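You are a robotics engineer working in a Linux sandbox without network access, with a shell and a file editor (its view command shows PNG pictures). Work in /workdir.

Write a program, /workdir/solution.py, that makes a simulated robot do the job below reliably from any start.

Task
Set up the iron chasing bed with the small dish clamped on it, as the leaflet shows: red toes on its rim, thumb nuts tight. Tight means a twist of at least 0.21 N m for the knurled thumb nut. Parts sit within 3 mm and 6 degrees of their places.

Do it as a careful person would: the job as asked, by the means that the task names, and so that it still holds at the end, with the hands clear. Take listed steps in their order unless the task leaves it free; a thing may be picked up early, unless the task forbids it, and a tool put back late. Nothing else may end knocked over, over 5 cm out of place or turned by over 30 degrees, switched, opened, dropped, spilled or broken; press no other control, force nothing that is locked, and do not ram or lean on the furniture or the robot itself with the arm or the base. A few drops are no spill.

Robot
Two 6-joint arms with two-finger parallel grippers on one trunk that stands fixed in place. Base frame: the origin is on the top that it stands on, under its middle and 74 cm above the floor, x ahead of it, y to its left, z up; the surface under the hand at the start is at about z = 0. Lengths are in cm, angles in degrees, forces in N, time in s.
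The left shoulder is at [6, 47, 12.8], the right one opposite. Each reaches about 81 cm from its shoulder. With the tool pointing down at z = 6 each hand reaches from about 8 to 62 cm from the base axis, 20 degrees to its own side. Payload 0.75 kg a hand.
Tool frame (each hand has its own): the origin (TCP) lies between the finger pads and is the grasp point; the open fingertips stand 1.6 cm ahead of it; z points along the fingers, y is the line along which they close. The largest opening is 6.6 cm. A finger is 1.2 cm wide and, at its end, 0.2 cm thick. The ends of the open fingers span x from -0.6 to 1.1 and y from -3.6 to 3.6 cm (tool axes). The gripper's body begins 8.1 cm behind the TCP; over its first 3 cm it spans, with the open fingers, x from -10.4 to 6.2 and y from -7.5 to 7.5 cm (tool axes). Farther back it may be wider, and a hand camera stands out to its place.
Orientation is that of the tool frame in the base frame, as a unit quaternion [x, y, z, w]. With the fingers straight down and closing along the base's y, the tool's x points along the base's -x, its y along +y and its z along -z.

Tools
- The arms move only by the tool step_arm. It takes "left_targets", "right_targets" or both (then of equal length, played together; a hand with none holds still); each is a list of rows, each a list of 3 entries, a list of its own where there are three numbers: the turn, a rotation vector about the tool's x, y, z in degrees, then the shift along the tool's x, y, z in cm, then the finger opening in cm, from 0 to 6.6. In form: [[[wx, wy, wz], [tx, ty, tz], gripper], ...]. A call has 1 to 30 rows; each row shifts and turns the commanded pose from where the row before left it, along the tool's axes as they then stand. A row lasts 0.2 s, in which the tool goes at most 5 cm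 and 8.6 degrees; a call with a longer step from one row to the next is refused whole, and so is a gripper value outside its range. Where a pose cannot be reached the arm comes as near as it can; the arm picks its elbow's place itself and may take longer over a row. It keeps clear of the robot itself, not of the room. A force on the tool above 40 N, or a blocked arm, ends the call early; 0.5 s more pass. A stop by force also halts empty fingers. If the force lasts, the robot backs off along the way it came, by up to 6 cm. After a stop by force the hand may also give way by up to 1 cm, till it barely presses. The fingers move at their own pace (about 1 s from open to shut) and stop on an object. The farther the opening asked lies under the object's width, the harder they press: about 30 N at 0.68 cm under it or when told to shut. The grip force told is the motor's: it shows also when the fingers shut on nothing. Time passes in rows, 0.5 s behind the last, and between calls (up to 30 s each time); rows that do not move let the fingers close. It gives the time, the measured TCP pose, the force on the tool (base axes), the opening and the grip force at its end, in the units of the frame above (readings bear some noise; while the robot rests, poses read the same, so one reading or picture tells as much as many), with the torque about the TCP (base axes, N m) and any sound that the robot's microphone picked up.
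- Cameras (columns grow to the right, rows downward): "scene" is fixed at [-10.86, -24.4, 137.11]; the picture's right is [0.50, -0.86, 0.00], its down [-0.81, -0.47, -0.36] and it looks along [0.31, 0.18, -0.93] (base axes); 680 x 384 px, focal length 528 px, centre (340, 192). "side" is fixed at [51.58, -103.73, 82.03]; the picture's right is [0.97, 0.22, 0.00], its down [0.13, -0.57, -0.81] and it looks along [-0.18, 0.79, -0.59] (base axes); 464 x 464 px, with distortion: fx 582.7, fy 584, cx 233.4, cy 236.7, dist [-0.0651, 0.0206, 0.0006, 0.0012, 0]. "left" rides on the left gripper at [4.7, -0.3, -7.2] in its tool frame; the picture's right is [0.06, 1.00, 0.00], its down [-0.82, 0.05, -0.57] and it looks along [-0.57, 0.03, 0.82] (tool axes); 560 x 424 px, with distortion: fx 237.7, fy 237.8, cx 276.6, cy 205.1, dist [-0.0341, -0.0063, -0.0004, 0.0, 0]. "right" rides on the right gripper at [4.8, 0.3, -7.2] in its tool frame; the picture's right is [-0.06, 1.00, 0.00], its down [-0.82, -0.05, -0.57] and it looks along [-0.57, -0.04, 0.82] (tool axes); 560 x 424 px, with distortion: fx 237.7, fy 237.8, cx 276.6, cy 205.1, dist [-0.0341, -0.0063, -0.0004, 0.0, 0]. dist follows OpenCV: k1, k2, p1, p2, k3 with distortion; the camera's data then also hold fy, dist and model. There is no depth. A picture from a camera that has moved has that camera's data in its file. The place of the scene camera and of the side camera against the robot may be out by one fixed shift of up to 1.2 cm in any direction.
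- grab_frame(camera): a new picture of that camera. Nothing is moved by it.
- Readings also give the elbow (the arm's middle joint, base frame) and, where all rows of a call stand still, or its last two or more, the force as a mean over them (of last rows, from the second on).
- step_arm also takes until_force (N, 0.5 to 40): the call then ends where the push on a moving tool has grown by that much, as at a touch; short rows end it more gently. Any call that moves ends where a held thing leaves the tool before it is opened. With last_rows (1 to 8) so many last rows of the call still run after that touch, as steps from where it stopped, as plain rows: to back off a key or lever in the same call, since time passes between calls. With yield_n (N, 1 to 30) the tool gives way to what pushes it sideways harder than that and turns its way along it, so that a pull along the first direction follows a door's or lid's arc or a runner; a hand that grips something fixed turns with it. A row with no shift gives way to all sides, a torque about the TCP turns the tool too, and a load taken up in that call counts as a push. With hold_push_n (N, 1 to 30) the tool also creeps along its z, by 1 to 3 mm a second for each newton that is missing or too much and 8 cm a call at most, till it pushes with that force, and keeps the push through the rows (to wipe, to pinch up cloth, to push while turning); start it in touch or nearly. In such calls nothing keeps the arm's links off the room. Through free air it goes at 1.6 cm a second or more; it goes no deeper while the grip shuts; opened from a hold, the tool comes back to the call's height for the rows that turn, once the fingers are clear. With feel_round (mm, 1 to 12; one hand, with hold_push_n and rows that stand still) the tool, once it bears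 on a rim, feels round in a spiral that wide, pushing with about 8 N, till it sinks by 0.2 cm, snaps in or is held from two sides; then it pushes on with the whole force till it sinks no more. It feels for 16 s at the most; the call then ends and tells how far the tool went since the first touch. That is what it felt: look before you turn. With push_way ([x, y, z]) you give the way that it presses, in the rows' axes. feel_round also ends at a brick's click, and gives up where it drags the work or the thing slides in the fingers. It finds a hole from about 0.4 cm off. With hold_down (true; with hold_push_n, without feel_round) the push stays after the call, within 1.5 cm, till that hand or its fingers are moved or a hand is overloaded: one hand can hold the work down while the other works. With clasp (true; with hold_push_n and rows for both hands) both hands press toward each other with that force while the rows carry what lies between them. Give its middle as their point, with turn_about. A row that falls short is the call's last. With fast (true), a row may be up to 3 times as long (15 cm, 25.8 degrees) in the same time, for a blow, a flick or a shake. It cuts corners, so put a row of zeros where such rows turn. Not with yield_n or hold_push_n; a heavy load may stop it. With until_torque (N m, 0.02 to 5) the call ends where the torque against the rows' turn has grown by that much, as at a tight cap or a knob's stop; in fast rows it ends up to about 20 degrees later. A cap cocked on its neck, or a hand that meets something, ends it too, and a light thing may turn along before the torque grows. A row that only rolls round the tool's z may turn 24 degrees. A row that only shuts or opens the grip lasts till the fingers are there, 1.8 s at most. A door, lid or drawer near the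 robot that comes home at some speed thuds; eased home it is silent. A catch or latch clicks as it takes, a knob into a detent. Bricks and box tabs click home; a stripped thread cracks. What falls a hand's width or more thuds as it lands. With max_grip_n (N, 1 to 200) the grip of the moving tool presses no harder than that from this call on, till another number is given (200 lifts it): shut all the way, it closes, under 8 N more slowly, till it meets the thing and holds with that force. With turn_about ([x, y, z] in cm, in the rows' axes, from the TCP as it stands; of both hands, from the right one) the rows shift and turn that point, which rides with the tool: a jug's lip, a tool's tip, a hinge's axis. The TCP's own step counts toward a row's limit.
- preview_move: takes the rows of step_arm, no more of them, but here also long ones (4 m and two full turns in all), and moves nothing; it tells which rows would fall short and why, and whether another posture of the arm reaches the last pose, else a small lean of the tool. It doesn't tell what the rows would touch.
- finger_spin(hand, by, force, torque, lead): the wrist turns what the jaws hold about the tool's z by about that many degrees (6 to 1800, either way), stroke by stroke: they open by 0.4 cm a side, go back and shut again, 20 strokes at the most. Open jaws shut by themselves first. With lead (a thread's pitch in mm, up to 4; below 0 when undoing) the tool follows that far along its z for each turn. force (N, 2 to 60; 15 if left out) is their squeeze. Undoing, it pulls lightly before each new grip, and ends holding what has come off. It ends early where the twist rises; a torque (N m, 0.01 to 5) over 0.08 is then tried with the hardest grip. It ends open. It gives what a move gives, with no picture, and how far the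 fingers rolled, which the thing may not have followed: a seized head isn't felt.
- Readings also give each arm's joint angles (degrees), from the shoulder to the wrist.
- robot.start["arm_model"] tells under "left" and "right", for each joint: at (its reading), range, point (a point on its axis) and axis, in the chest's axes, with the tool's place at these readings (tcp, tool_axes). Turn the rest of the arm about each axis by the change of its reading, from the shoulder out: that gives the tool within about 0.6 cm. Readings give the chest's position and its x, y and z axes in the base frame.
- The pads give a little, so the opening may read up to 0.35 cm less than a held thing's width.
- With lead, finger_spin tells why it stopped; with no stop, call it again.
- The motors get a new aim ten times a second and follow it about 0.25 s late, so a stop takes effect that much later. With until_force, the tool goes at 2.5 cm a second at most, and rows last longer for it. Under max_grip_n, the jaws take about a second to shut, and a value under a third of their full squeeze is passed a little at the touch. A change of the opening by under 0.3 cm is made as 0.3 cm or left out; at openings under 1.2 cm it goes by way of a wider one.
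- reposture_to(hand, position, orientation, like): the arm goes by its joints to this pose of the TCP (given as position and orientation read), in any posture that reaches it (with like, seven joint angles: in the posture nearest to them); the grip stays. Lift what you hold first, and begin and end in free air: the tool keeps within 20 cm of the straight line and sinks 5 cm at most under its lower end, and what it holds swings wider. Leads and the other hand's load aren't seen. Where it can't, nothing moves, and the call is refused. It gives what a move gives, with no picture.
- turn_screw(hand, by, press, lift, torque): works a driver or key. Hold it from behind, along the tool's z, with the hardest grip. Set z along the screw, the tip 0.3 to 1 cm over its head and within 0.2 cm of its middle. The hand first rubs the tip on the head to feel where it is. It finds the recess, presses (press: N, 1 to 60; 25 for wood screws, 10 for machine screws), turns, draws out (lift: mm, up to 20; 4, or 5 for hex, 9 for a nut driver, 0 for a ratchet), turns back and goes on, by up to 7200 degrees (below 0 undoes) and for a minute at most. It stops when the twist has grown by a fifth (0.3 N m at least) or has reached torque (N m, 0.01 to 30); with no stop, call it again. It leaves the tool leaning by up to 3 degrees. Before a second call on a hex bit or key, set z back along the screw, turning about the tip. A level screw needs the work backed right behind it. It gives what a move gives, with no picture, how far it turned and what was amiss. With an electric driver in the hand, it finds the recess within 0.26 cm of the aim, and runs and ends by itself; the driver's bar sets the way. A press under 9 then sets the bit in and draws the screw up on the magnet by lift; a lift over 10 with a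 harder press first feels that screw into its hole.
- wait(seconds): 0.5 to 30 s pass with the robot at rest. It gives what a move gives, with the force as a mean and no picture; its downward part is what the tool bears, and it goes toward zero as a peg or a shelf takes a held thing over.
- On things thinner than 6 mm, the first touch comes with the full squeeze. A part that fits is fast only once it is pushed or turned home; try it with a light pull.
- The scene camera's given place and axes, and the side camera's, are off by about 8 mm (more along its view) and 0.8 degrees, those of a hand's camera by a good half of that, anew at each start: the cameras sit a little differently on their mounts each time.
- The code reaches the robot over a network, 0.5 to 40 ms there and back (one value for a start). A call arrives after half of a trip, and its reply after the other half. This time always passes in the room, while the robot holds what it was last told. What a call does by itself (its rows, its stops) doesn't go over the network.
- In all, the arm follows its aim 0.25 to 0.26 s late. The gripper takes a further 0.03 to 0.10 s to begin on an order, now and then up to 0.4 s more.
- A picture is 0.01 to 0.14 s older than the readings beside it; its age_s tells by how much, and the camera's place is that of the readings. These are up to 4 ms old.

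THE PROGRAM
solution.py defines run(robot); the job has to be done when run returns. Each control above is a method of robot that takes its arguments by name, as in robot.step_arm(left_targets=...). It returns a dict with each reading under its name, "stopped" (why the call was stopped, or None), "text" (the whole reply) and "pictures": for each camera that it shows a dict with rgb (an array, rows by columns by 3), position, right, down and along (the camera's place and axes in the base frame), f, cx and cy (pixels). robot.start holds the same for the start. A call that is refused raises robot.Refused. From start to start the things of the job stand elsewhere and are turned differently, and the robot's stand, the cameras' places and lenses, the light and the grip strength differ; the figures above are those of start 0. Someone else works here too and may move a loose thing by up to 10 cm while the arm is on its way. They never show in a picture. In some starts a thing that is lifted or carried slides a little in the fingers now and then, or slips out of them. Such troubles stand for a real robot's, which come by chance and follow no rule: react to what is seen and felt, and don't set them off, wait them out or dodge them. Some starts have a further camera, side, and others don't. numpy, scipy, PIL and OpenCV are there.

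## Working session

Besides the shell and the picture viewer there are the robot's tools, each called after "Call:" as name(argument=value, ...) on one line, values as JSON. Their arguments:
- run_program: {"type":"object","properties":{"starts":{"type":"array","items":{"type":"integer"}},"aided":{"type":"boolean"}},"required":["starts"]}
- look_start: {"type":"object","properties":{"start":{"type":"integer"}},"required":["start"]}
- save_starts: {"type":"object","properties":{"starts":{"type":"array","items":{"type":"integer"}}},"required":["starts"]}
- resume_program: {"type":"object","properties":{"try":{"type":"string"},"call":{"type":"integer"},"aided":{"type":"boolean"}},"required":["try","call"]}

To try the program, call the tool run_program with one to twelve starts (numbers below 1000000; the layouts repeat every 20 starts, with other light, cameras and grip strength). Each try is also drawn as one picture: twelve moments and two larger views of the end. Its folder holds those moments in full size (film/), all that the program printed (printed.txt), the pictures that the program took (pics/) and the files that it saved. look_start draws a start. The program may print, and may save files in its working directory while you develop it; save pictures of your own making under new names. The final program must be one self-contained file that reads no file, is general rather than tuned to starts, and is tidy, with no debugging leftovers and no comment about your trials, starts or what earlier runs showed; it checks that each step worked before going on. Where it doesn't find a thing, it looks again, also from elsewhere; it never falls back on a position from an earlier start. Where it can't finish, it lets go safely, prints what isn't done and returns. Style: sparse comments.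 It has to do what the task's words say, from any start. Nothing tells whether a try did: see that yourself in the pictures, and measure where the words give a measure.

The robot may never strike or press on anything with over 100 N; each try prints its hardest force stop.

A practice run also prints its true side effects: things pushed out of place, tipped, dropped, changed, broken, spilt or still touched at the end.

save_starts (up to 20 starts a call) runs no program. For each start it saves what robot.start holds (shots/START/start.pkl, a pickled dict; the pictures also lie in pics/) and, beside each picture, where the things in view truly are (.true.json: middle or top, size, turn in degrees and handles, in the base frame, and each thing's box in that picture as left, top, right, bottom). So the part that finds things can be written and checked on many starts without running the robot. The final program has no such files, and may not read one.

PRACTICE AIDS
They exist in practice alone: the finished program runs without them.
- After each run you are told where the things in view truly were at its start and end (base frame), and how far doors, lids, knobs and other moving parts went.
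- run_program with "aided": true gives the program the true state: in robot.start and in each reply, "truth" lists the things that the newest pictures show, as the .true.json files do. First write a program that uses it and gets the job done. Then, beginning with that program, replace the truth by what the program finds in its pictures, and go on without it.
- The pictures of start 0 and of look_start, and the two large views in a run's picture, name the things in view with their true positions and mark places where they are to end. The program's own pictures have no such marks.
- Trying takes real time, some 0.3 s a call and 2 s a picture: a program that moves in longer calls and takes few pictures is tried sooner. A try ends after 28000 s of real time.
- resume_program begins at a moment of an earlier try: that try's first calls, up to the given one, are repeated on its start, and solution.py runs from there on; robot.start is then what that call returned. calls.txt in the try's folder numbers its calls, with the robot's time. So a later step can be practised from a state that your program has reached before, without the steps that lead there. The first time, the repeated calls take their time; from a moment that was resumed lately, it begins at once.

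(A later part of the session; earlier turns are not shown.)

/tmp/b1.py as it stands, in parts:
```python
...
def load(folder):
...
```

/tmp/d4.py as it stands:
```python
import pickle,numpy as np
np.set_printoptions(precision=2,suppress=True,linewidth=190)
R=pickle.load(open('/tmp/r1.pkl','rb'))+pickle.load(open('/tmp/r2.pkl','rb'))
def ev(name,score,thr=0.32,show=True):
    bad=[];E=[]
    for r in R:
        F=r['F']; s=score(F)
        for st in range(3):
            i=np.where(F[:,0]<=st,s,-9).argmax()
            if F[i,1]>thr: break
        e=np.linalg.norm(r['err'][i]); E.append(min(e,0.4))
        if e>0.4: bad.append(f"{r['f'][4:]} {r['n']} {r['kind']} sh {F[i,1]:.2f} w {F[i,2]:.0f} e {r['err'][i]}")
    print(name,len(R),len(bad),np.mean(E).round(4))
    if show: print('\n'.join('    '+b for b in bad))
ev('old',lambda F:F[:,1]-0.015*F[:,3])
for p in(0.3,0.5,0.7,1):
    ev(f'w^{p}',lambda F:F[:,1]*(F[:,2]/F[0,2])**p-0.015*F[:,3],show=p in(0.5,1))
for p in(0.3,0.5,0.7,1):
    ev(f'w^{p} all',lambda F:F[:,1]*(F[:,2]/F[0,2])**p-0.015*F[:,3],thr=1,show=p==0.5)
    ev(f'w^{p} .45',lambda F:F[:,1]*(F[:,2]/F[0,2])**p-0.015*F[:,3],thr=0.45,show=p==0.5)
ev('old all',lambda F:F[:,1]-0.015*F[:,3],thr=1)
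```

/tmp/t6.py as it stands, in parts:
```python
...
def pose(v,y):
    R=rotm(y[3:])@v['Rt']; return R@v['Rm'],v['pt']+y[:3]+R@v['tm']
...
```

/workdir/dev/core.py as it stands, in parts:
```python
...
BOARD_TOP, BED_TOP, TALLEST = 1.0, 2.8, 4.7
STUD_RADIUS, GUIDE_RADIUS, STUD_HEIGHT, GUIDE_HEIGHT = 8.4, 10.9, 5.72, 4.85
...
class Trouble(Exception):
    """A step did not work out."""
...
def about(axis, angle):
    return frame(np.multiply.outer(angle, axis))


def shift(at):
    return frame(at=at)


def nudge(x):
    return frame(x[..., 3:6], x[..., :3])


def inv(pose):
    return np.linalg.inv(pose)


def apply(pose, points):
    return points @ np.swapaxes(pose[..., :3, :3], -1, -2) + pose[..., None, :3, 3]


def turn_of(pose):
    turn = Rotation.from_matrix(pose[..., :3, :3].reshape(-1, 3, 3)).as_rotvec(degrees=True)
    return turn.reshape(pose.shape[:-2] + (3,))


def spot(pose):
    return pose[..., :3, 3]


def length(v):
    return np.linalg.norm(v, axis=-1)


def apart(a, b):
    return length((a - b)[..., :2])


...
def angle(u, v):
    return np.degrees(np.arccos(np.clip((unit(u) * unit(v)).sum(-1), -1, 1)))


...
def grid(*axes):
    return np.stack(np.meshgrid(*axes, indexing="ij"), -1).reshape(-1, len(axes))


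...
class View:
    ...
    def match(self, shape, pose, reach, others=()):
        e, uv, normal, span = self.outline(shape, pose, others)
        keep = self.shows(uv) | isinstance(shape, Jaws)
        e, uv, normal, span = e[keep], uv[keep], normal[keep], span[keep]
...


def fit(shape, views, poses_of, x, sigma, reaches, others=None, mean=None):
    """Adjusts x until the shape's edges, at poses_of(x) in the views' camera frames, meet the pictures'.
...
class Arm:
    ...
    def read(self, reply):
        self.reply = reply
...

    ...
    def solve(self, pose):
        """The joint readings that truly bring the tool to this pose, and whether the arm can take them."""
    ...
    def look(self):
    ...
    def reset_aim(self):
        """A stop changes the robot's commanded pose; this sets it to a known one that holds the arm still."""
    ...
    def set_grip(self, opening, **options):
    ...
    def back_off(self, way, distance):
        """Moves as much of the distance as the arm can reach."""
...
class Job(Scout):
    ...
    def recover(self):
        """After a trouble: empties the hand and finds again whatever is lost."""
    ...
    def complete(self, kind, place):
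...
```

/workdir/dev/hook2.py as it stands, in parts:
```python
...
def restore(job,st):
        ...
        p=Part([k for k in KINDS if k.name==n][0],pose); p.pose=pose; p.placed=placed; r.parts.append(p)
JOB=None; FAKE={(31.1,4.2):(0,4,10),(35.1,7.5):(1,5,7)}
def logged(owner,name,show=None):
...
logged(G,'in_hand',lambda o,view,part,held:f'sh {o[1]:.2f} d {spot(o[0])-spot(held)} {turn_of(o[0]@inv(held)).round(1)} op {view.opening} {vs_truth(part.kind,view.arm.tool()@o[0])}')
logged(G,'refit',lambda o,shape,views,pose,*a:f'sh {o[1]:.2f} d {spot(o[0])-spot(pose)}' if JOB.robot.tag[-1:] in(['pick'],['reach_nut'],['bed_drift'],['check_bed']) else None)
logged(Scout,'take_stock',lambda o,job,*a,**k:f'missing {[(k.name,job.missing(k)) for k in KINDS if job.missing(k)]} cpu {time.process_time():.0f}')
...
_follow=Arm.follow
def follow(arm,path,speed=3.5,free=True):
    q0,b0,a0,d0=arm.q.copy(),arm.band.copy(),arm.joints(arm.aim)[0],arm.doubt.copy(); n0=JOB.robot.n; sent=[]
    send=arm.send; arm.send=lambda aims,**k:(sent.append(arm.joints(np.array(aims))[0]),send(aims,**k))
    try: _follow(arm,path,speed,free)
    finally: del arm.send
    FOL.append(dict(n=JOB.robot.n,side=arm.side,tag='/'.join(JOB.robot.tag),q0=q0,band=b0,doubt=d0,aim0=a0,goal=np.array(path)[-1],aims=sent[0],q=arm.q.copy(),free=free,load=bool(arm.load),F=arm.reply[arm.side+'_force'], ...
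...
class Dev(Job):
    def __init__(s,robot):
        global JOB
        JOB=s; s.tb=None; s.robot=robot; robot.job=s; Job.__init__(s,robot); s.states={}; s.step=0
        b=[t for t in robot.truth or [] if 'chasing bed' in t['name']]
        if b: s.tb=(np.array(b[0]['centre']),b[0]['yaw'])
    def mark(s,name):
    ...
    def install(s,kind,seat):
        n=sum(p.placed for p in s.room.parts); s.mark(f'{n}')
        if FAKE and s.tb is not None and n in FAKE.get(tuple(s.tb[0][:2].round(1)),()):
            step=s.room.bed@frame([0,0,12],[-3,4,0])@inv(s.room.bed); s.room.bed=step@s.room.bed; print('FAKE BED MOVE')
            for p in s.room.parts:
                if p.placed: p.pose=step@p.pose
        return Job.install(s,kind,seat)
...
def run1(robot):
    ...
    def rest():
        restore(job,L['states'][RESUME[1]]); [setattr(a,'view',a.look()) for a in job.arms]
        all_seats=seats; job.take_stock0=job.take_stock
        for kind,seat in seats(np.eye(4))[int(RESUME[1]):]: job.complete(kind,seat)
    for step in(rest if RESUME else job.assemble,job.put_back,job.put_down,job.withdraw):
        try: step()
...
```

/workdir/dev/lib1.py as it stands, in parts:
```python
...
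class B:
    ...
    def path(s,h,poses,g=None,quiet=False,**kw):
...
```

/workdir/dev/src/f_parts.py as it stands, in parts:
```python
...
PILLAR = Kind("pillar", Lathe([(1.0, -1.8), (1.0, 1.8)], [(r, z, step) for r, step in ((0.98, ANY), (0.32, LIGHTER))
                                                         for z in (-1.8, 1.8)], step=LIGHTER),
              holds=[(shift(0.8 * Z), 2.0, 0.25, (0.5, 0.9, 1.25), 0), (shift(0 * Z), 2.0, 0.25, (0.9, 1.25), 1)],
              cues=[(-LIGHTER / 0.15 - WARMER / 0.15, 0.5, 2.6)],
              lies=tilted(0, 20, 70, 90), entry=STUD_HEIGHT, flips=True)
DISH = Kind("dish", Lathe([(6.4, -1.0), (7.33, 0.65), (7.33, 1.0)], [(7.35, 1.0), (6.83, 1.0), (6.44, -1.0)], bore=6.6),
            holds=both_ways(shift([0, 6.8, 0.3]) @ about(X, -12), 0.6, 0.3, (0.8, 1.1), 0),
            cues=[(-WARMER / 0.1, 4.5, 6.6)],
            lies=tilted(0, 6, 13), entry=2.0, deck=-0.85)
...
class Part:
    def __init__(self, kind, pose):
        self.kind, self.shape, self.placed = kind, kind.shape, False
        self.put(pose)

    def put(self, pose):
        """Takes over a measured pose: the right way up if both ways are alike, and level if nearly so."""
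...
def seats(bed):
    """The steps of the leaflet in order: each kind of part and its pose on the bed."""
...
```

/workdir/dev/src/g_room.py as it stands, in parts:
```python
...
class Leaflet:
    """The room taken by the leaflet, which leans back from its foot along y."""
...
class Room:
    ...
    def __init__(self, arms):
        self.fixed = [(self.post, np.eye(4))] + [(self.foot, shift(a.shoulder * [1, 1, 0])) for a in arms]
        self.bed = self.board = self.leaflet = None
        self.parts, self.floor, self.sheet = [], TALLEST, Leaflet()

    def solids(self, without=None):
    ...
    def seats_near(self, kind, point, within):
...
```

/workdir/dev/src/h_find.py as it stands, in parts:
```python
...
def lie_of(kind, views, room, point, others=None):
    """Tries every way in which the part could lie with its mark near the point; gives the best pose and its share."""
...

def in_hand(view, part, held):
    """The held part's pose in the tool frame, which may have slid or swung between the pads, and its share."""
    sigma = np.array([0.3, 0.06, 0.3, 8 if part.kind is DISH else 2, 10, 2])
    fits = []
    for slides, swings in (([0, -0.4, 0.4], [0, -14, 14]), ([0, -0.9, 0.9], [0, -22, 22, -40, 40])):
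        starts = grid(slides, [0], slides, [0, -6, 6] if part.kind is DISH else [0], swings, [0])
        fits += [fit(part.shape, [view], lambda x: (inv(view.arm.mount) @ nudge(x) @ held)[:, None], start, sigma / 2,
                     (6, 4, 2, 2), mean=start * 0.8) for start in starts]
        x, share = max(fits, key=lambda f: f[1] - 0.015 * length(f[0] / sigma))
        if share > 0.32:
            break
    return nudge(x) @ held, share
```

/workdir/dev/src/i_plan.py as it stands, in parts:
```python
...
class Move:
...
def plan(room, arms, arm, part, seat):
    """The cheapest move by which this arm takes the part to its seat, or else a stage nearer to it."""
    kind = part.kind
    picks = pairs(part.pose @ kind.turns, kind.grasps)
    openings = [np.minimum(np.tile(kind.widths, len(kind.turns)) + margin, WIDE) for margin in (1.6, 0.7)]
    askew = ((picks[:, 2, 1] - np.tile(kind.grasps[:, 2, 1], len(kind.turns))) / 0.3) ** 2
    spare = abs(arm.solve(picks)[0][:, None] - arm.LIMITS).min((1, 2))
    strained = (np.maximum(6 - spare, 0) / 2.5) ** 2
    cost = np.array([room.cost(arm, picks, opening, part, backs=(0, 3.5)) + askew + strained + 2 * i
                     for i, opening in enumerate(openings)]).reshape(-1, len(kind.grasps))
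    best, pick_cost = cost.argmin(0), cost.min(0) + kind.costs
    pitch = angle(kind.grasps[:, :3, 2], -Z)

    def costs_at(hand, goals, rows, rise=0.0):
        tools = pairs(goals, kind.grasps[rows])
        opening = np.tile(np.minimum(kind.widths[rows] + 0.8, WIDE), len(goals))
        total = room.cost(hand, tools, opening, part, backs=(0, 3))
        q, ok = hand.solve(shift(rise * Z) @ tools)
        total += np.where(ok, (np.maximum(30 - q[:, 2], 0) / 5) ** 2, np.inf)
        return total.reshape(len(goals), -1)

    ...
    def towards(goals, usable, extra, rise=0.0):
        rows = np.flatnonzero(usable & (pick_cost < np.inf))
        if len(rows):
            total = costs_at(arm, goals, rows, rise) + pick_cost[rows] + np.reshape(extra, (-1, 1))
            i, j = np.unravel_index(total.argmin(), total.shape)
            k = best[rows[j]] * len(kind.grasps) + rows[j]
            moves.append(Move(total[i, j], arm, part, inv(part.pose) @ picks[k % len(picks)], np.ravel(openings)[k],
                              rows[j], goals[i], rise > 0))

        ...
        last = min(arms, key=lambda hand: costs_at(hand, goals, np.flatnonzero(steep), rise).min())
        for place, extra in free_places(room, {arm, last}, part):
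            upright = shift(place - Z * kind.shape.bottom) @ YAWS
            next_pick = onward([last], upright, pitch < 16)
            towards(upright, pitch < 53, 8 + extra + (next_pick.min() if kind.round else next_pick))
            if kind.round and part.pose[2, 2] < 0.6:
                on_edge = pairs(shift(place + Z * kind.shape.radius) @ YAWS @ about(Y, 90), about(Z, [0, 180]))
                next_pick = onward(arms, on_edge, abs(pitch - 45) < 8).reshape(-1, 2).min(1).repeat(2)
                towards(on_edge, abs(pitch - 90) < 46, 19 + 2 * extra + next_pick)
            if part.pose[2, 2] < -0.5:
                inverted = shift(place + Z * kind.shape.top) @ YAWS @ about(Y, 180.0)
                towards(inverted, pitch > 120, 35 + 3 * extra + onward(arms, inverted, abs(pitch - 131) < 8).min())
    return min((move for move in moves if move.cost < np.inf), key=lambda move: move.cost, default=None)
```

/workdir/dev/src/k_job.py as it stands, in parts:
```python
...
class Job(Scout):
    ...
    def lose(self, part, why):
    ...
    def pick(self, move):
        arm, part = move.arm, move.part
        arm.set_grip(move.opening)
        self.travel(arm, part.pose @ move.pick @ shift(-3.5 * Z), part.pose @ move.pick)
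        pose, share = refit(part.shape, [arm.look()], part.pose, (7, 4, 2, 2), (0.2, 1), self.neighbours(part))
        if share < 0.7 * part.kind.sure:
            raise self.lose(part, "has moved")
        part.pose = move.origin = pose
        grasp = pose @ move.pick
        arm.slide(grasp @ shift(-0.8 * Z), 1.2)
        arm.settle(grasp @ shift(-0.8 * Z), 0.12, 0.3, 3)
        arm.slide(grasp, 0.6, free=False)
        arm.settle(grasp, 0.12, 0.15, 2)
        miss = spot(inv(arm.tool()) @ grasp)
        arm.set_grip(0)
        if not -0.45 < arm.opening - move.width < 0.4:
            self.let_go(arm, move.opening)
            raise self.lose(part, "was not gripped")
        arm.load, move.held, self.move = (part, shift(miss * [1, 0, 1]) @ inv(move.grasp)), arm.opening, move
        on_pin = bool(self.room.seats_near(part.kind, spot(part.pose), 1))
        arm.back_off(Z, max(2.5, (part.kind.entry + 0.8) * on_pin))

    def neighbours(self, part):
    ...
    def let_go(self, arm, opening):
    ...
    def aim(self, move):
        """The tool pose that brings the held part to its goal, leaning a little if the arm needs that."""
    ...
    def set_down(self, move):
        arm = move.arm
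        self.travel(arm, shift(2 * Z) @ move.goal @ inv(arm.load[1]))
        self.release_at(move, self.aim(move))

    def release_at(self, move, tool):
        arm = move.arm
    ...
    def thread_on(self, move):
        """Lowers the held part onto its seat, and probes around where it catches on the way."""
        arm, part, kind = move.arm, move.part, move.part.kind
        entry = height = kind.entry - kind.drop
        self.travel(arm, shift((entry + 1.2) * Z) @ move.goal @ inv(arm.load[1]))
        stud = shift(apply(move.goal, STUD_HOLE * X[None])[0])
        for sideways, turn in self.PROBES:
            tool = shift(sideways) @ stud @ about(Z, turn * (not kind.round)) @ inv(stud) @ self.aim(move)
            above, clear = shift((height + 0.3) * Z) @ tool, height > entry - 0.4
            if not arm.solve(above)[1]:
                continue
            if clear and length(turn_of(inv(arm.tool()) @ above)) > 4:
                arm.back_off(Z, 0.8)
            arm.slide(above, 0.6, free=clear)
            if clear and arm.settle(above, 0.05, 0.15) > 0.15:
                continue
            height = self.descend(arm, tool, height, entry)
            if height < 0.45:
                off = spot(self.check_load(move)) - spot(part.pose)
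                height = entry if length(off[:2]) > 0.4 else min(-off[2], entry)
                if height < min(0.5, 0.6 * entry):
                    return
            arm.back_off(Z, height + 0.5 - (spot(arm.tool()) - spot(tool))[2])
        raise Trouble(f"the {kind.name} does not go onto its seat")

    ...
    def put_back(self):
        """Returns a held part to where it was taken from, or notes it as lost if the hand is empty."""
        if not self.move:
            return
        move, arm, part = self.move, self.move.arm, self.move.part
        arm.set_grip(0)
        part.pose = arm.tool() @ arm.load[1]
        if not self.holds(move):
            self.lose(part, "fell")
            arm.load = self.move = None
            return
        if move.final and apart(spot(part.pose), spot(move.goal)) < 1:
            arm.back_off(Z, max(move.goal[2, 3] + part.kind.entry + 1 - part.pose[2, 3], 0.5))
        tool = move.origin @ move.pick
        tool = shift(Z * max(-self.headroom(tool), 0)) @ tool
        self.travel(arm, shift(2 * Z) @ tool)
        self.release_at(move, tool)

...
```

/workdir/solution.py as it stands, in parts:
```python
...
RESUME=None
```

```bash
cd /workdir; cp -r dev/src dev/old/src_v3; python3 - <<'E'
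import re
def sub(f,a,b):
    p='/workdir/dev/src/'+f; s=open(p).read(); assert s.count(a)==1,(f,a,s.count(a)); open(p,'w').write(s.replace(a,b))
s=open('/workdir/dev/src/h_find.py').read()
s=s[:s.index('def in_hand(')]+'''def in_hand(view, part, held):
    """The held part's pose in the tool frame, which may have slid or swung between the pads, and its share."""
    def poses_of(x):
        return (inv(view.arm.mount) @ nudge(x) @ held)[..., None, :, :]

    def shown(x):
        return view.match(part.shape, poses_of(x)[0], 2)[4].sum() + 3

    rocks = [0, -3, 3, -6, 6] if part.kind is DISH else [0]
    sigma, fits = np.array([0.3, 0.06, 0.3, 2 + max(rocks), 10, 2]), []
    for aside, out, swings in (([0, -0.4, 0.4], [0, -0.4, 0.4], [0, -14, 14]),
                               ([0, -0.9, 0.9], [0, -0.9, 0.9], [0, -22, 22, -40, 40]),
                               ([0, -0.5, 0.5], [1.3, 1.7, 2.1], [0, -14, 14])):
        for start in grid(aside, [0], out, rocks, swings, [0]):
            x, share = fit(part.shape, [view], poses_of, start, sigma / 2, (6, 4, 2, 2), mean=start * 0.8)
            fits.append((share * (shown(x) / shown(0 * x)) ** 0.4 - 0.015 * length(x / sigma), share, x))
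        _, share, x = max(fits, key=lambda f: f[0])
        if share > 0.4:
            break
    return nudge(x) @ held, share
'''
open('/workdir/dev/src/h_find.py','w').write(s)
sub('f_parts.py','''              holds=[(shift(0.8 * Z), 2.0, 0.25, (0.5, 0.9, 1.25), 0), (shift(0 * Z), 2.0, 0.25, (0.9, 1.25), 1)],
''','''              holds=[(shift(0.8 * Z), 2.0, 0.25, (0.5, 0.9, 1.25), 0), (shift(0 * Z), 2.0, 0.25, (0.9, 1.25), 1),
                     (about(X, 90), 3.6, 0.25, (1.1,), 0)],
''')
sub('f_parts.py','''        self.kind, self.shape, self.placed = kind, kind.shape, False
''','''        self.kind, self.shape, self.placed, self.stages = kind, kind.shape, False, 0
''')
sub('g_room.py','''        self.parts, self.floor, self.sheet = [], TALLEST, Leaflet()
''','''        self.parts, self.floor, self.sheet, self.failed_grips = [], TALLEST, Leaflet(), []
''')
sub('i_plan.py','''    askew = ((picks[:, 2, 1] - np.tile(kind.grasps[:, 2, 1], len(kind.turns))) / 0.3) ** 2
    spare = abs(arm.solve(picks)[0][:, None] - arm.LIMITS).min((1, 2))
    strained = (np.maximum(6 - spare, 0) / 2.5) ** 2
    cost = np.array([room.cost(arm, picks, opening, part, backs=(0, 3.5)) + askew + strained + 2 * i
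                     for i, opening in enumerate(openings)]).reshape(-1, len(kind.grasps))
''','''    askew = ((picks[:, 2, 1] - np.tile(kind.grasps[:, 2, 1], len(kind.turns))) / 0.3) ** 2
    spare = abs(arm.solve(picks)[0][:, None] - arm.LIMITS).min((1, 2))
    strained = (np.maximum(6 - spare, 0) / 2.5) ** 2
    tried = sum(10 * np.exp(-length(spot(picks) - spot(tool)) ** 2 - (length(turn_of(inv(tool) @ picks)) / 30) ** 2)
                for tool in room.failed_grips)
    wide, narrow = (room.cost(arm, picks, opening, part, backs=(0, 3.5)) for opening in openings)
    cost = (np.array([np.maximum(wide, narrow), narrow + 2]) + askew + strained + tried).reshape(-1, len(kind.grasps))
''')
sub('i_plan.py','''        if len(rows):
            total = costs_at(arm, goals, rows, rise) + pick_cost[rows] + np.reshape(extra, (-1, 1))
''','''        if len(rows):
            mere_shift = not rise and abs(abs(goals[0, 2, 2]) - abs(part.pose[2, 2])) < 0.3
            total = costs_at(arm, goals, rows, rise) + pick_cost[rows] + np.reshape(extra, (-1, 1))
            total += 10 * part.stages * mere_shift
''')
sub('i_plan.py','19 + 2 * extra + next_pick','22 + 2 * extra + next_pick')
sub('k_job.py','''            self.let_go(arm, move.opening)
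            raise self.lose(part, "was not gripped")
''','''            self.room.failed_grips.append(grasp)
            self.let_go(arm, move.opening)
            raise self.lose(part, "was not gripped")
''')
sub('k_job.py','''        on_pin = bool(self.room.seats_near(part.kind, spot(part.pose), 1))
        arm.back_off(Z, max(2.5, (part.kind.entry + 0.8) * on_pin))
''','''        self.lift()

    def lift(self):
        """Raises the held part straight up, clear of any pins that it is near."""
        arm, part = self.move.arm, self.move.part
        bottom = apply(arm.tool() @ arm.load[1], part.shape.hull)[:, 2].min()
        among_pins = self.room.seats_near(PILLAR, spot(part.pose), 3 + part.shape.radius)
        arm.back_off(Z, max(BED_TOP + STUD_HEIGHT + 0.8 - bottom, 0.5) if among_pins else 2.5)
''')
sub('k_job.py','''        if move.final and apart(spot(part.pose), spot(move.goal)) < 1:
            arm.back_off(Z, max(move.goal[2, 3] + part.kind.entry + 1 - part.pose[2, 3], 0.5))
''','''        self.lift()
''')
sub('k_job.py','''        self.release_at(move, self.aim(move))
''','''        self.release_at(move, self.aim(move))
        move.part.stages += 1
''')
sub('k_job.py','''            if not arm.solve(above)[1]:
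                continue
            if clear and length(turn_of(inv(arm.tool()) @ above)) > 4:
                arm.back_off(Z, 0.8)
''','''            if clear and spot(arm.load[1] @ move.grasp)[2] > 1:
                raise Trouble(f"the {kind.name} has slid too far out of the fingers")
            if not arm.solve(above)[1]:
                continue
            sunk = max(above[2, 3] - arm.tool()[2, 3], 0)
            if clear and (sunk > 0.4 or length(turn_of(inv(arm.tool()) @ above)) > 4):
                arm.back_off(Z, sunk + 0.8)
''')
E
cat dev/build.sh dev/mk.sh; dev/mk.sh; cat > /tmp/d8.py <<'E'
exec(open('/tmp/d4.py').read().split("ev('old'")[0])
f=lambda F:F[:,1]*((F[:,2]+3)/(F[0,2]+3))**0.4-0.015*F[:,3]
R=[r for r in R if r['kind']!='dish']; ev('other',f,thr=0.4)
R=pickle.load(open('/tmp/r3.pkl','rb'))+pickle.load(open('/tmp/r4.pkl','rb')); ev('dish',f,thr=0.4)
E
python3 /tmp/d8.py
cat > /tmp/p2.py <<'E'
import sys; sys.path.insert(0,'/tmp')
from b1 import *
for folder,k in(('024_start322',3),('024_start339',2)):
    L,job,state,view=load(folder); state('end'); room=job.room
    if folder[-1]=='9':
        views=[view(i) for i,p in enumerate(L['pics']) if p['tag'].endswith('examine')][-2:]
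        room.parts.append(Part(PILLAR,lie_of(PILLAR,views,room,np.array([40.4,1.9,3.8]))[0]))
    part=[p for p in room.parts if p.kind is PILLAR and abs(p.pose[2,2])<0.5][0]; seat=seats(room.bed)[k][1]; print(folder,spot(part.pose))
    for _ in range(6):
        t=time.time(); m=min(filter(None,[plan(room,job.arms,a,part,seat) for a in job.arms]),key=lambda m:m.cost); P=part.pose@m.pick; D=m.goal@m.grasp
        print('   ',m.arm.side,round(m.cost,1),m.final,'w',m.width,m.opening,'at',spot(m.pick),'to',spot(m.goal),'tilt',angle(m.goal[:3,2],Z).round(),angle(P[:3,2],-Z).round(),angle(D[:3,2],-Z).round(),m.arm.solve(P)[0].round(),round(time.time()-t,1))
        if m.final: break
        part.put(m.goal); part.stages+=1
E
OMP_NUM_THREADS=1 python3 /tmp/p2.py
```

```text
#!/bin/bash
# dev build: build.sh [folder state]
cd /workdir; dev/mk.sh; cat dev/core.py dev/hook2.py > solution.py
if [ -n "$1" ]; then echo "RESUME=('$1','$2')" >> solution.py; else echo "RESUME=None" >> solution.py; fi
python3 -c "import solution"
#!/bin/bash
# builds dev/core.py from the pieces
cd /workdir/dev; cat src/[a-y]_*.py > core.py
other 549 10 0.1269
    start325 211 pillar sh 0.58 w 36 e [ 0.13 -0.2  -0.36]
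    start339 199 pillar sh 0.33 w 42 e [-0.52  0.08  1.05]
    start339 210 pillar sh 0.55 w 42 e [-0.43  0.06  0.32]
    start312 661 thumb nut sh 0.51 w 59 e [ 0.27 -0.25  0.19]
    start316 199 pillar sh 0.44 w 31 e [-0.26  0.02  0.59]
    start316 204 pillar sh 0.43 w 31 e [-0.26  0.08  0.59]
    start316 206 pillar sh 0.41 w 31 e [-0.21  0.1   0.51]
    start316 213 pillar sh 0.44 w 31 e [-0.29  0.05  0.57]
    start316 446 clamp finger sh 0.70 w 61 e [-0.04  0.38  0.12]
    start333 235 pillar sh 0.62 w 27 e [-0.06 -0.34  0.34]
dish 65 1 0.1455
    start337 297 dish sh 0.42 w 65 e [-0.15 -0.04 -1.06]
024_start322 [13.56 -4.48  0.89]
    left 25.7 False w 2.0 3.6 at [-1.14  0.    1.36] to [13.5 13.5  1.8] tilt 0.0 37.0 53.0 [-67.  55.  60. -36.  78. 108.] 5.9
    left 0.0 True w 2.0 3.6 at [ 0.06 -0.24  1.3 ] to [27.65  9.66  4.6 ] tilt 0.0 0.0 0.0 [-77.  22. 107.   2.  56.  -6.] 1.6
024_start339 [40.36  1.9   3.91]
    right 22.7 False w 2.0 3.6 at [-0.96  0.   -1.64] to [12.   6.   1.8] tilt 0.0 53.0 38.0 [  43.   47.   77.   70.   39. -100.] 4.3
    left 0.2 True w 2.0 3.6 at [-0.06 -0.22  1.31] to [39.07  2.1   4.6 ] tilt 0.0 3.0 3.0 [-82.  30.  92.   1.  54.  19.] 1.6
```

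```bash
cd /workdir; cat > /tmp/s2.py <<'E'
import glob,re
for f in sorted(glob.glob('/workdir/runs/0*/log.txt')):
    L=open(f).read().split('\n'); ch=None
    for i,l in enumerate(L):
        if ' choose ' in l: ch=l
        if l.startswith('   #') and 'left the tool' in l or 'slipped out' in l:
            prev=[x for x in L[:i] if x.startswith('  ') and not x.startswith('   #')][-1]
            nxt=[x for x in L[i:] if 'lie_of' in x][:1]
            print(f.split('/')[-2],l.split()[1:6],re.sub(r'cost.*?from','',ch[ch.index('choose')+7:ch.index(' q ')]),'| prev',prev.split()[:2],'|',nxt and nxt[0][nxt[0].index('lie_of')+7:])
E
python3 /tmp/s2.py | sed "s/'//g; s/  */ /g" | cut -c1-230
```

```text
016_start205 [379, stopped, in, row, 6] clamp finger right [ 28.33 -22.52 1.53] to [27.25 13.62 6.85] | prev [374, refit] | clamp finger [ 28.18 -22.66 1.48] sh 0.72 T[-0.04 -0.03 -0.02] tilt 1/0
016_start205 [745, stopped, in, row, 4] thumb nut left [12.1 14.94 0.95] to [27.52 13.15 8.8 ] | prev [731, roll] | []
016_start205 [781, stopped, in, row, 4] thumb nut left [12.1 14.94 0.95] to [27.52 13.15 8.8 ] | prev [776, refit] | []
018_start205 [156, stopped, in, row, 11] ring right [ 39.79 -13.43 1.87] to [31.73 5.83 4.5 ] | prev [154, pick] | ring [36.38 -2.82 3.65] sh 0.66 T[ 0.08 -0.04 0.05] tilt 0/0
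018_start205 [197, stopped, in, row, 6] ring left [36.38 -2.82 3.65] to [31.73 5.83 4.5 ] | prev [195, pick] | ring [35.78 -0.75 3.64] sh 0.69 T[-0.03 -0.07 0.04] tilt 0/0
018_start214 [540, stopped, in, row, 7] thumb nut left [ 15.66 -15.06 1.11] to [27.32 9.46 8.8 ] | prev [538, pick] | thumb nut [ 10.16 -14.62 0.9 ] sh 0.68 tilt 179
024_start320 [449, stopped, in, row, 6] clamp finger right [ 47.73 -29.37 1.37] to [15. -4.5 0.45] | prev [445, refit] | clamp finger [ 47.77 -29.42 1.39] sh 0.71 T[ 0.02 0.01 -0.11] tilt 1/0
024_start320 [583, stopped, in, row, 6] thumb nut left [16.68 -4.4 0.95] to [44.34 2.95 8.8 ] | prev [578, refit] | thumb nut [17. -4.51 0.93] sh 0.53 T[ 0.01 -0.08 0.03] tilt 3/0
024_start322 [120, stopped, in, row, 8] stake right [ 42.89 -36.78 1.59] to [31.77 2.34 3.6 ] | prev [118, pick] | stake [ 43.72 -32.35 1.87] sh 0.67 T[-0.01 0.03 0.07] tilt 1/0
024_start323 [260, stopped, in, row, 4] pillar left [18.06 14.76 1.9 ] to [32.25 14.21 4.6 ] | prev [258, pick] | pillar [16.69 12.03 0.89] sh 0.60 T[ 0.06 -0.04 -0.01] tilt 90/90
024_start323 [315, stopped, in, row, 23] pillar left [18.73 26.34 1.14] to [25.5 24. 2.8] | prev [313, pick] | pillar [13.6 16.35 1.88] sh 0.57 T[0.13 0.04 0.08] tilt 2/180
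024_start325 [640, stopped, in, row, 8] thumb nut left [11.9 2.72 0.92] to [ 9. 16.5 1.39] | prev [638, settle] | thumb nut [11.54 2.89 0.88] sh 0.64 tilt 179
024_start335 [283, stopped, in, row, 8] dish left [36.31 26.15 2.01] to [31.64 3.44 5.4 ] | prev [281, pick] | dish [31.41 23.34 2.04] sh 0.67 T[-0.01 -0. 0.04] tilt 1/0
024_start336 [537, stopped, in, row, 6] clamp finger right [ 39.65 -32.01 0.4 ] to [31.16 -0.45 6.85] | prev [532, refit] | clamp finger [ 39.21 -32.22 0.36] sh 0.81 T[ 0.03 -0.03 -0.14] tilt 2/0
024_start336 [739, stopped, in, row, 5] thumb nut right [ 25.36 -21.15 1.94] to [16.5 -4.5 0.85] | prev [737, pick] | thumb nut [ 25.16 -21.32 1.88] sh 0.69 T[ 0.06 0.22 -0.02] tilt 1/0
024_start338 [131, stopped, in, row, 8] stake right [ 41.09 -24.08 1.86] to [35.08 7.84 3.6 ] | prev [127, refit] | stake [ 41.03 -23.9 1.85] sh 0.63 T[-0.2 0.03 0.05] tilt 1/0
024_start339 [224, stopped, in, row, 7] pillar left [12.62 -4.56 1.86] to [39.07 2.1 4.6 ] | prev [223, refit] | pillar [40.42 1.91 3.64] sh 0.39 T[ 0.05 0.01 -0.06] tilt 88/90
```

```bash
cd /workdir; python3 - <<'E'
def sub(p,a,b):
    p='/workdir/dev/'+p; s=open(p).read(); assert s.count(a)==1,(p,a,s.count(a)); open(p,'w').write(s.replace(a,b))
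sub('src/h_find.py','''    rocks = [0, -3, 3, -6, 6] if part.kind is DISH else [0]
''','''    # The dish rocks between the pads, and a fit gains by tipping it out of the picture unless that is weighed.
    rocks, weight = ([0, -3, 3, -6, 6], 0.4) if part.kind is DISH else ([0], 0)
''')
sub('src/h_find.py','** 0.4 - 0.015','** weight - 0.015')
sub('hook2.py','''        restore(job,L['states'][RESUME[1]]); [setattr(a,'view',a.look()) for a in job.arms]
        all_seats=seats; job.take_stock0=job.take_stock
        for kind,seat in seats(np.eye(4))[int(RESUME[1]):]: job.complete(kind,seat)
''','''        restore(job,L['states'][RESUME[1]]); k=int(RESUME[1]); todo=seats(np.eye(4))[k:k+2]
        for a in job.arms: a.read(robot.start); a.reset_aim(); a.look()
        job.lost_at=spot(job.room.bed@todo[0][1])
        job.room.parts.remove(min((p for p in job.room.parts if p.kind is todo[0][0] and not p.placed),key=lambda p:apart(spot(p.pose),job.lost_at)))
        job.busy=job.left; job.recover()
        for kind,seat in todo: job.complete(kind,seat)
''')
sub('hook2.py',"FAKE={(31.1,4.2):(0,4,10),(35.1,7.5):(1,5,7)}","FAKE={}; DROPS=0")
sub('hook2.py','''    q0,b0,a0,d0=''','''    if JOB.doom and arm.load and speed==2.5:
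        JOB.doom=False; path=np.array(path); d=np.cumsum(length(np.diff(spot(arm.tool(np.vstack([arm.q,path]))),axis=0))); u=JOB.rng.uniform(0.1,0.85)
        _follow(arm,path[:max(np.searchsorted(d,u*d[-1]),1)],speed,free); arm.set_grip(arm.opening+0.8)
        raise Trouble(f'INJECTED DROP of {arm.load[0].kind.name} at {spot(arm.tool()).round(1)}')
    q0,b0,a0,d0=''')
sub('hook2.py','''s.states={}; s.step=0
''','''s.states={}; s.step=0
        s.rng=np.random.default_rng(int(robot.start['pictures']['left']['rgb'].sum())); s.doomed=set(s.rng.choice(12,DROPS,replace=False)); s.doom=False
''')
sub('hook2.py','''s.mark(f'{n}')
''','''s.mark(f'{n}'); s.doom=n in s.doomed
''')
sub('hook2.py',"if JOB.robot.tag[-1:] in(['pick'],['reach_nut'],['bed_drift'],['check_bed']) else None","if JOB.robot.tag[-1:] in(['pick'],['reach_nut'],['bed_drift']) else None")
E
dev/build.sh 024_start339 2; sed -n 222,226p runs/024_start339/calls.txt
```

```text
222 357.3 s step_arm
223 357.3 s grab_frame
224 358.9 s step_arm
225 359.6 s reposture_to
226 360.6 s step_arm
```

Call:
resume_program(try="024_start339", call=224, aided=true)

```text
start 339: the program ran to its end; ended at 560 s after 120 calls; force stops 0; side effects: none; picture: runs/025_start339/film.png
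truly, at the start (base frame, cm): iron chasing bed middle [31.0, 2.5, 4.7], turned -90.0 degrees; round steel stake middle [34.9, -35.3, 1.8], turned -104.0 degrees; wooden backing ring middle [39.5, -18.0, 1.8], turned -90.0 degrees; small scribed dish middle [37.5, 34.7, 2.0], turned -180.0 degrees; clamp pillar middle [13.0, -4.3, 1.8], turned -28.0 degrees; red-toed clamp finger middle [27.9, -35.8, 1.4], turned 116.0 degrees; clamp pillar middle [16.7, 27.5, 2.8], turned -157.0 degrees; red-toed clamp finger middle [29.8, -27.8, 1.5], turned -104.0 degrees; clamp pillar middle [25.9, 36.4, 2.8], turned 100.0 degrees; red-toed clamp finger middle [27.3, -15.4, 1.5], turned -169.0 degrees; knurled thumb nut middle [16.7, -33.4, 1.9], turned -44.0 degrees; knurled thumb nut middle [13.9, -27.7, 0.9], turned 123.0 degrees; knurled thumb nut middle [14.9, -11.1, 1.0], turned 92.0 degrees; beige felt board middle [31.0, 2.5, 0.5], turned -90.0 degrees; leaflet middle [57.6, -2.4, 13.3], turned -90.0 degrees
truly, at the end (base frame, cm): iron chasing bed middle [31.0, 2.5, 4.7], turned -90.0 degrees; round steel stake middle [31.0, 2.5, 3.6], turned -76.0 degrees; wooden backing ring middle [31.0, 2.4, 3.6], turned -74.0 degrees; small scribed dish middle [37.5, 34.7, 2.0], turned -180.0 degrees; clamp pillar middle [39.5, 2.5, 4.6], turned -38.0 degrees; red-toed clamp finger middle [27.9, -35.8, 1.4], turned 117.0 degrees; clamp pillar middle [26.8, 9.9, 4.6], turned -149.0 degrees; red-toed clamp finger middle [29.8, -27.8, 1.5], turned -104.0 degrees; clamp pillar middle [25.9, 36.4, 2.8], turned 100.0 degrees; red-toed clamp finger middle [27.3, -15.4, 1.5], turned -169.0 degrees; knurled thumb nut middle [16.7, -33.4, 1.9], turned -44.0 degrees; knurled thumb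 nut middle [13.9, -27.7, 0.9], turned 123.0 degrees; knurled thumb nut middle [14.8, -11.0, 1.0], turned 91.0 degrees
```

```bash
cd /workdir; cut -c1-200 runs/025_start339/log.txt | head -n 60
```

```text
  178 check_bed [30.67  2.15  2.8 ] [ 0.    0.   -0.35]
  191 take_stock missing [] cpu 5
== 2 call 191 cpu 5
  199 lie_of pillar [40.36  1.92  3.79] sh 0.52 T[-0.01  0.02  0.09] tilt 90/90
  199 choose pillar right cost 22.5 final False open 3.6 tilt 52->38 from [40.36  1.92  3.79] to [12.   6.   1.8] q [ 74.  39.  86.  47.  35. 101.]
  204 refit sh 0.60 d [-0.05  0.15  0.01]
  209 settle miss [ 0.1   0.13 -0.05]
  211 pick held 1.8 F 33.4
  215 in_hand sh 0.52 d [-0.05 -0.01 -0.02] [ 0.1 -0.9 -0.1] op 1.8 T[-0.04  0.05 -0.03] tilt 1/179
  227 lie_of pillar [12.09  6.2   1.87] sh 0.69 T[-0.01 -0.06  0.07] tilt 1/180
  227 choose pillar left cost 0.2 final True open 3.6 tilt 3->3 from [12.09  6.2   1.87] to [39.07  2.1   4.6 ] q [-55.  56.  42.   5.  79. -45.]
  231 refit sh 0.73 d [-0.03  0.03 -0.03]
  235 pick held 1.86 F 32.9
  238 in_hand sh 0.60 d [-0.03 -0.01 -0.02] [ 0.  -0.7 -0. ] op 1.8 T[-0.01  0.02  0.16] tilt 0/179
  238 refit sh 0.53 d [0.07 0.01 0.04]
  239 slide miss [-0.15 -0.15 -0.2 ] z 11.60
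  245 settle miss [-0.    0.04 -0.13]
  246 slide miss [ 0.03  0.01 -0.  ] z 10.60
  247 slide miss [-0.06  0.08 -0.19] z 9.21
  248 slide miss [-0.03 -0.01  0.2 ] z 8.40
  249 slide miss [-0.02 -0.02  0.19] z 7.19
  250 slide miss [ 0.03 -0.02  0.42] z 5.88
  251 in_hand sh 0.47 d [-0. -0.  0.] [-0.2  0.1 -0. ] op 1.8 T[ 0.   -0.03  0.13] tilt 0/179
  251 refit sh 0.54 d [0.03 0.02 0.05]
  254 refit sh 0.56 d [0.07 0.01 0.01]
  254 misplacement 1 off [ 0.05 -0.05  0.01] turn 0.6 sh 0.51 seat-T[-0.1  0.   0. ] tilt 0/180
== 3 call 254 cpu 16
  260 lie_of pillar [16.54 27.24  2.94] sh 0.73 T[0.01 0.   0.14] tilt 0/0
  260 choose pillar left cost 0.0 final True open 3.6 tilt 3->3 from [16.54 27.24  2.94] to [26.52  9.45  4.6 ] q [-62.  33.  81.   3.  68.  -7.]
  264 refit sh 0.67 d [-0.01 -0.02 -0.03]
  270 pick held 1.91 F 33.0
  273 in_hand sh 0.61 d [-0.06 -0.01 -0.01] [-0.1 -0.3 -0.1] op 1.91 T[-0.05 -0.02  0.12] tilt 1/1
  273 refit sh 0.60 d [0.05 0.03 0.04]
  274 slide miss [ 0.03 -0.03  0.1 ] z 11.94
  274 settle miss [ 0.03 -0.03  0.1 ]
  275 slide miss [-0.06  0.09  0.03] z 10.67
  276 slide miss [-0.05  0.07  0.04] z 9.47
  277 slide miss [-0.07  0.08  0.18] z 8.42
  278 slide miss [-0.02  0.06  0.13] z 7.17
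  279 slide miss [-0.01  0.06  0.39] z 5.88
  280 in_hand sh 0.36 d [-0.07 -0.    0.09] [0.5 1.1 0. ] op 1.91 T[ 0.06 -0.11  0.  ] tilt 1/0
  280 refit sh 0.59 d [-0.03  0.05  0.03]
  283 refit sh 0.61 d [0.01 0.06 0.04]
  283 misplacement 1 off [0.01 0.06 0.09] turn 0.5 sh 0.54 seat-T[-0.   -0.13  0.  ] tilt 0/0
== end call 285 cpu 21
```

```bash
cd /workdir; sed -i 's/DROPS=0/DROPS=4/' dev/hook2.py; dev/build.sh; tail -n 1 solution.py
```

```text
RESUME=None
```

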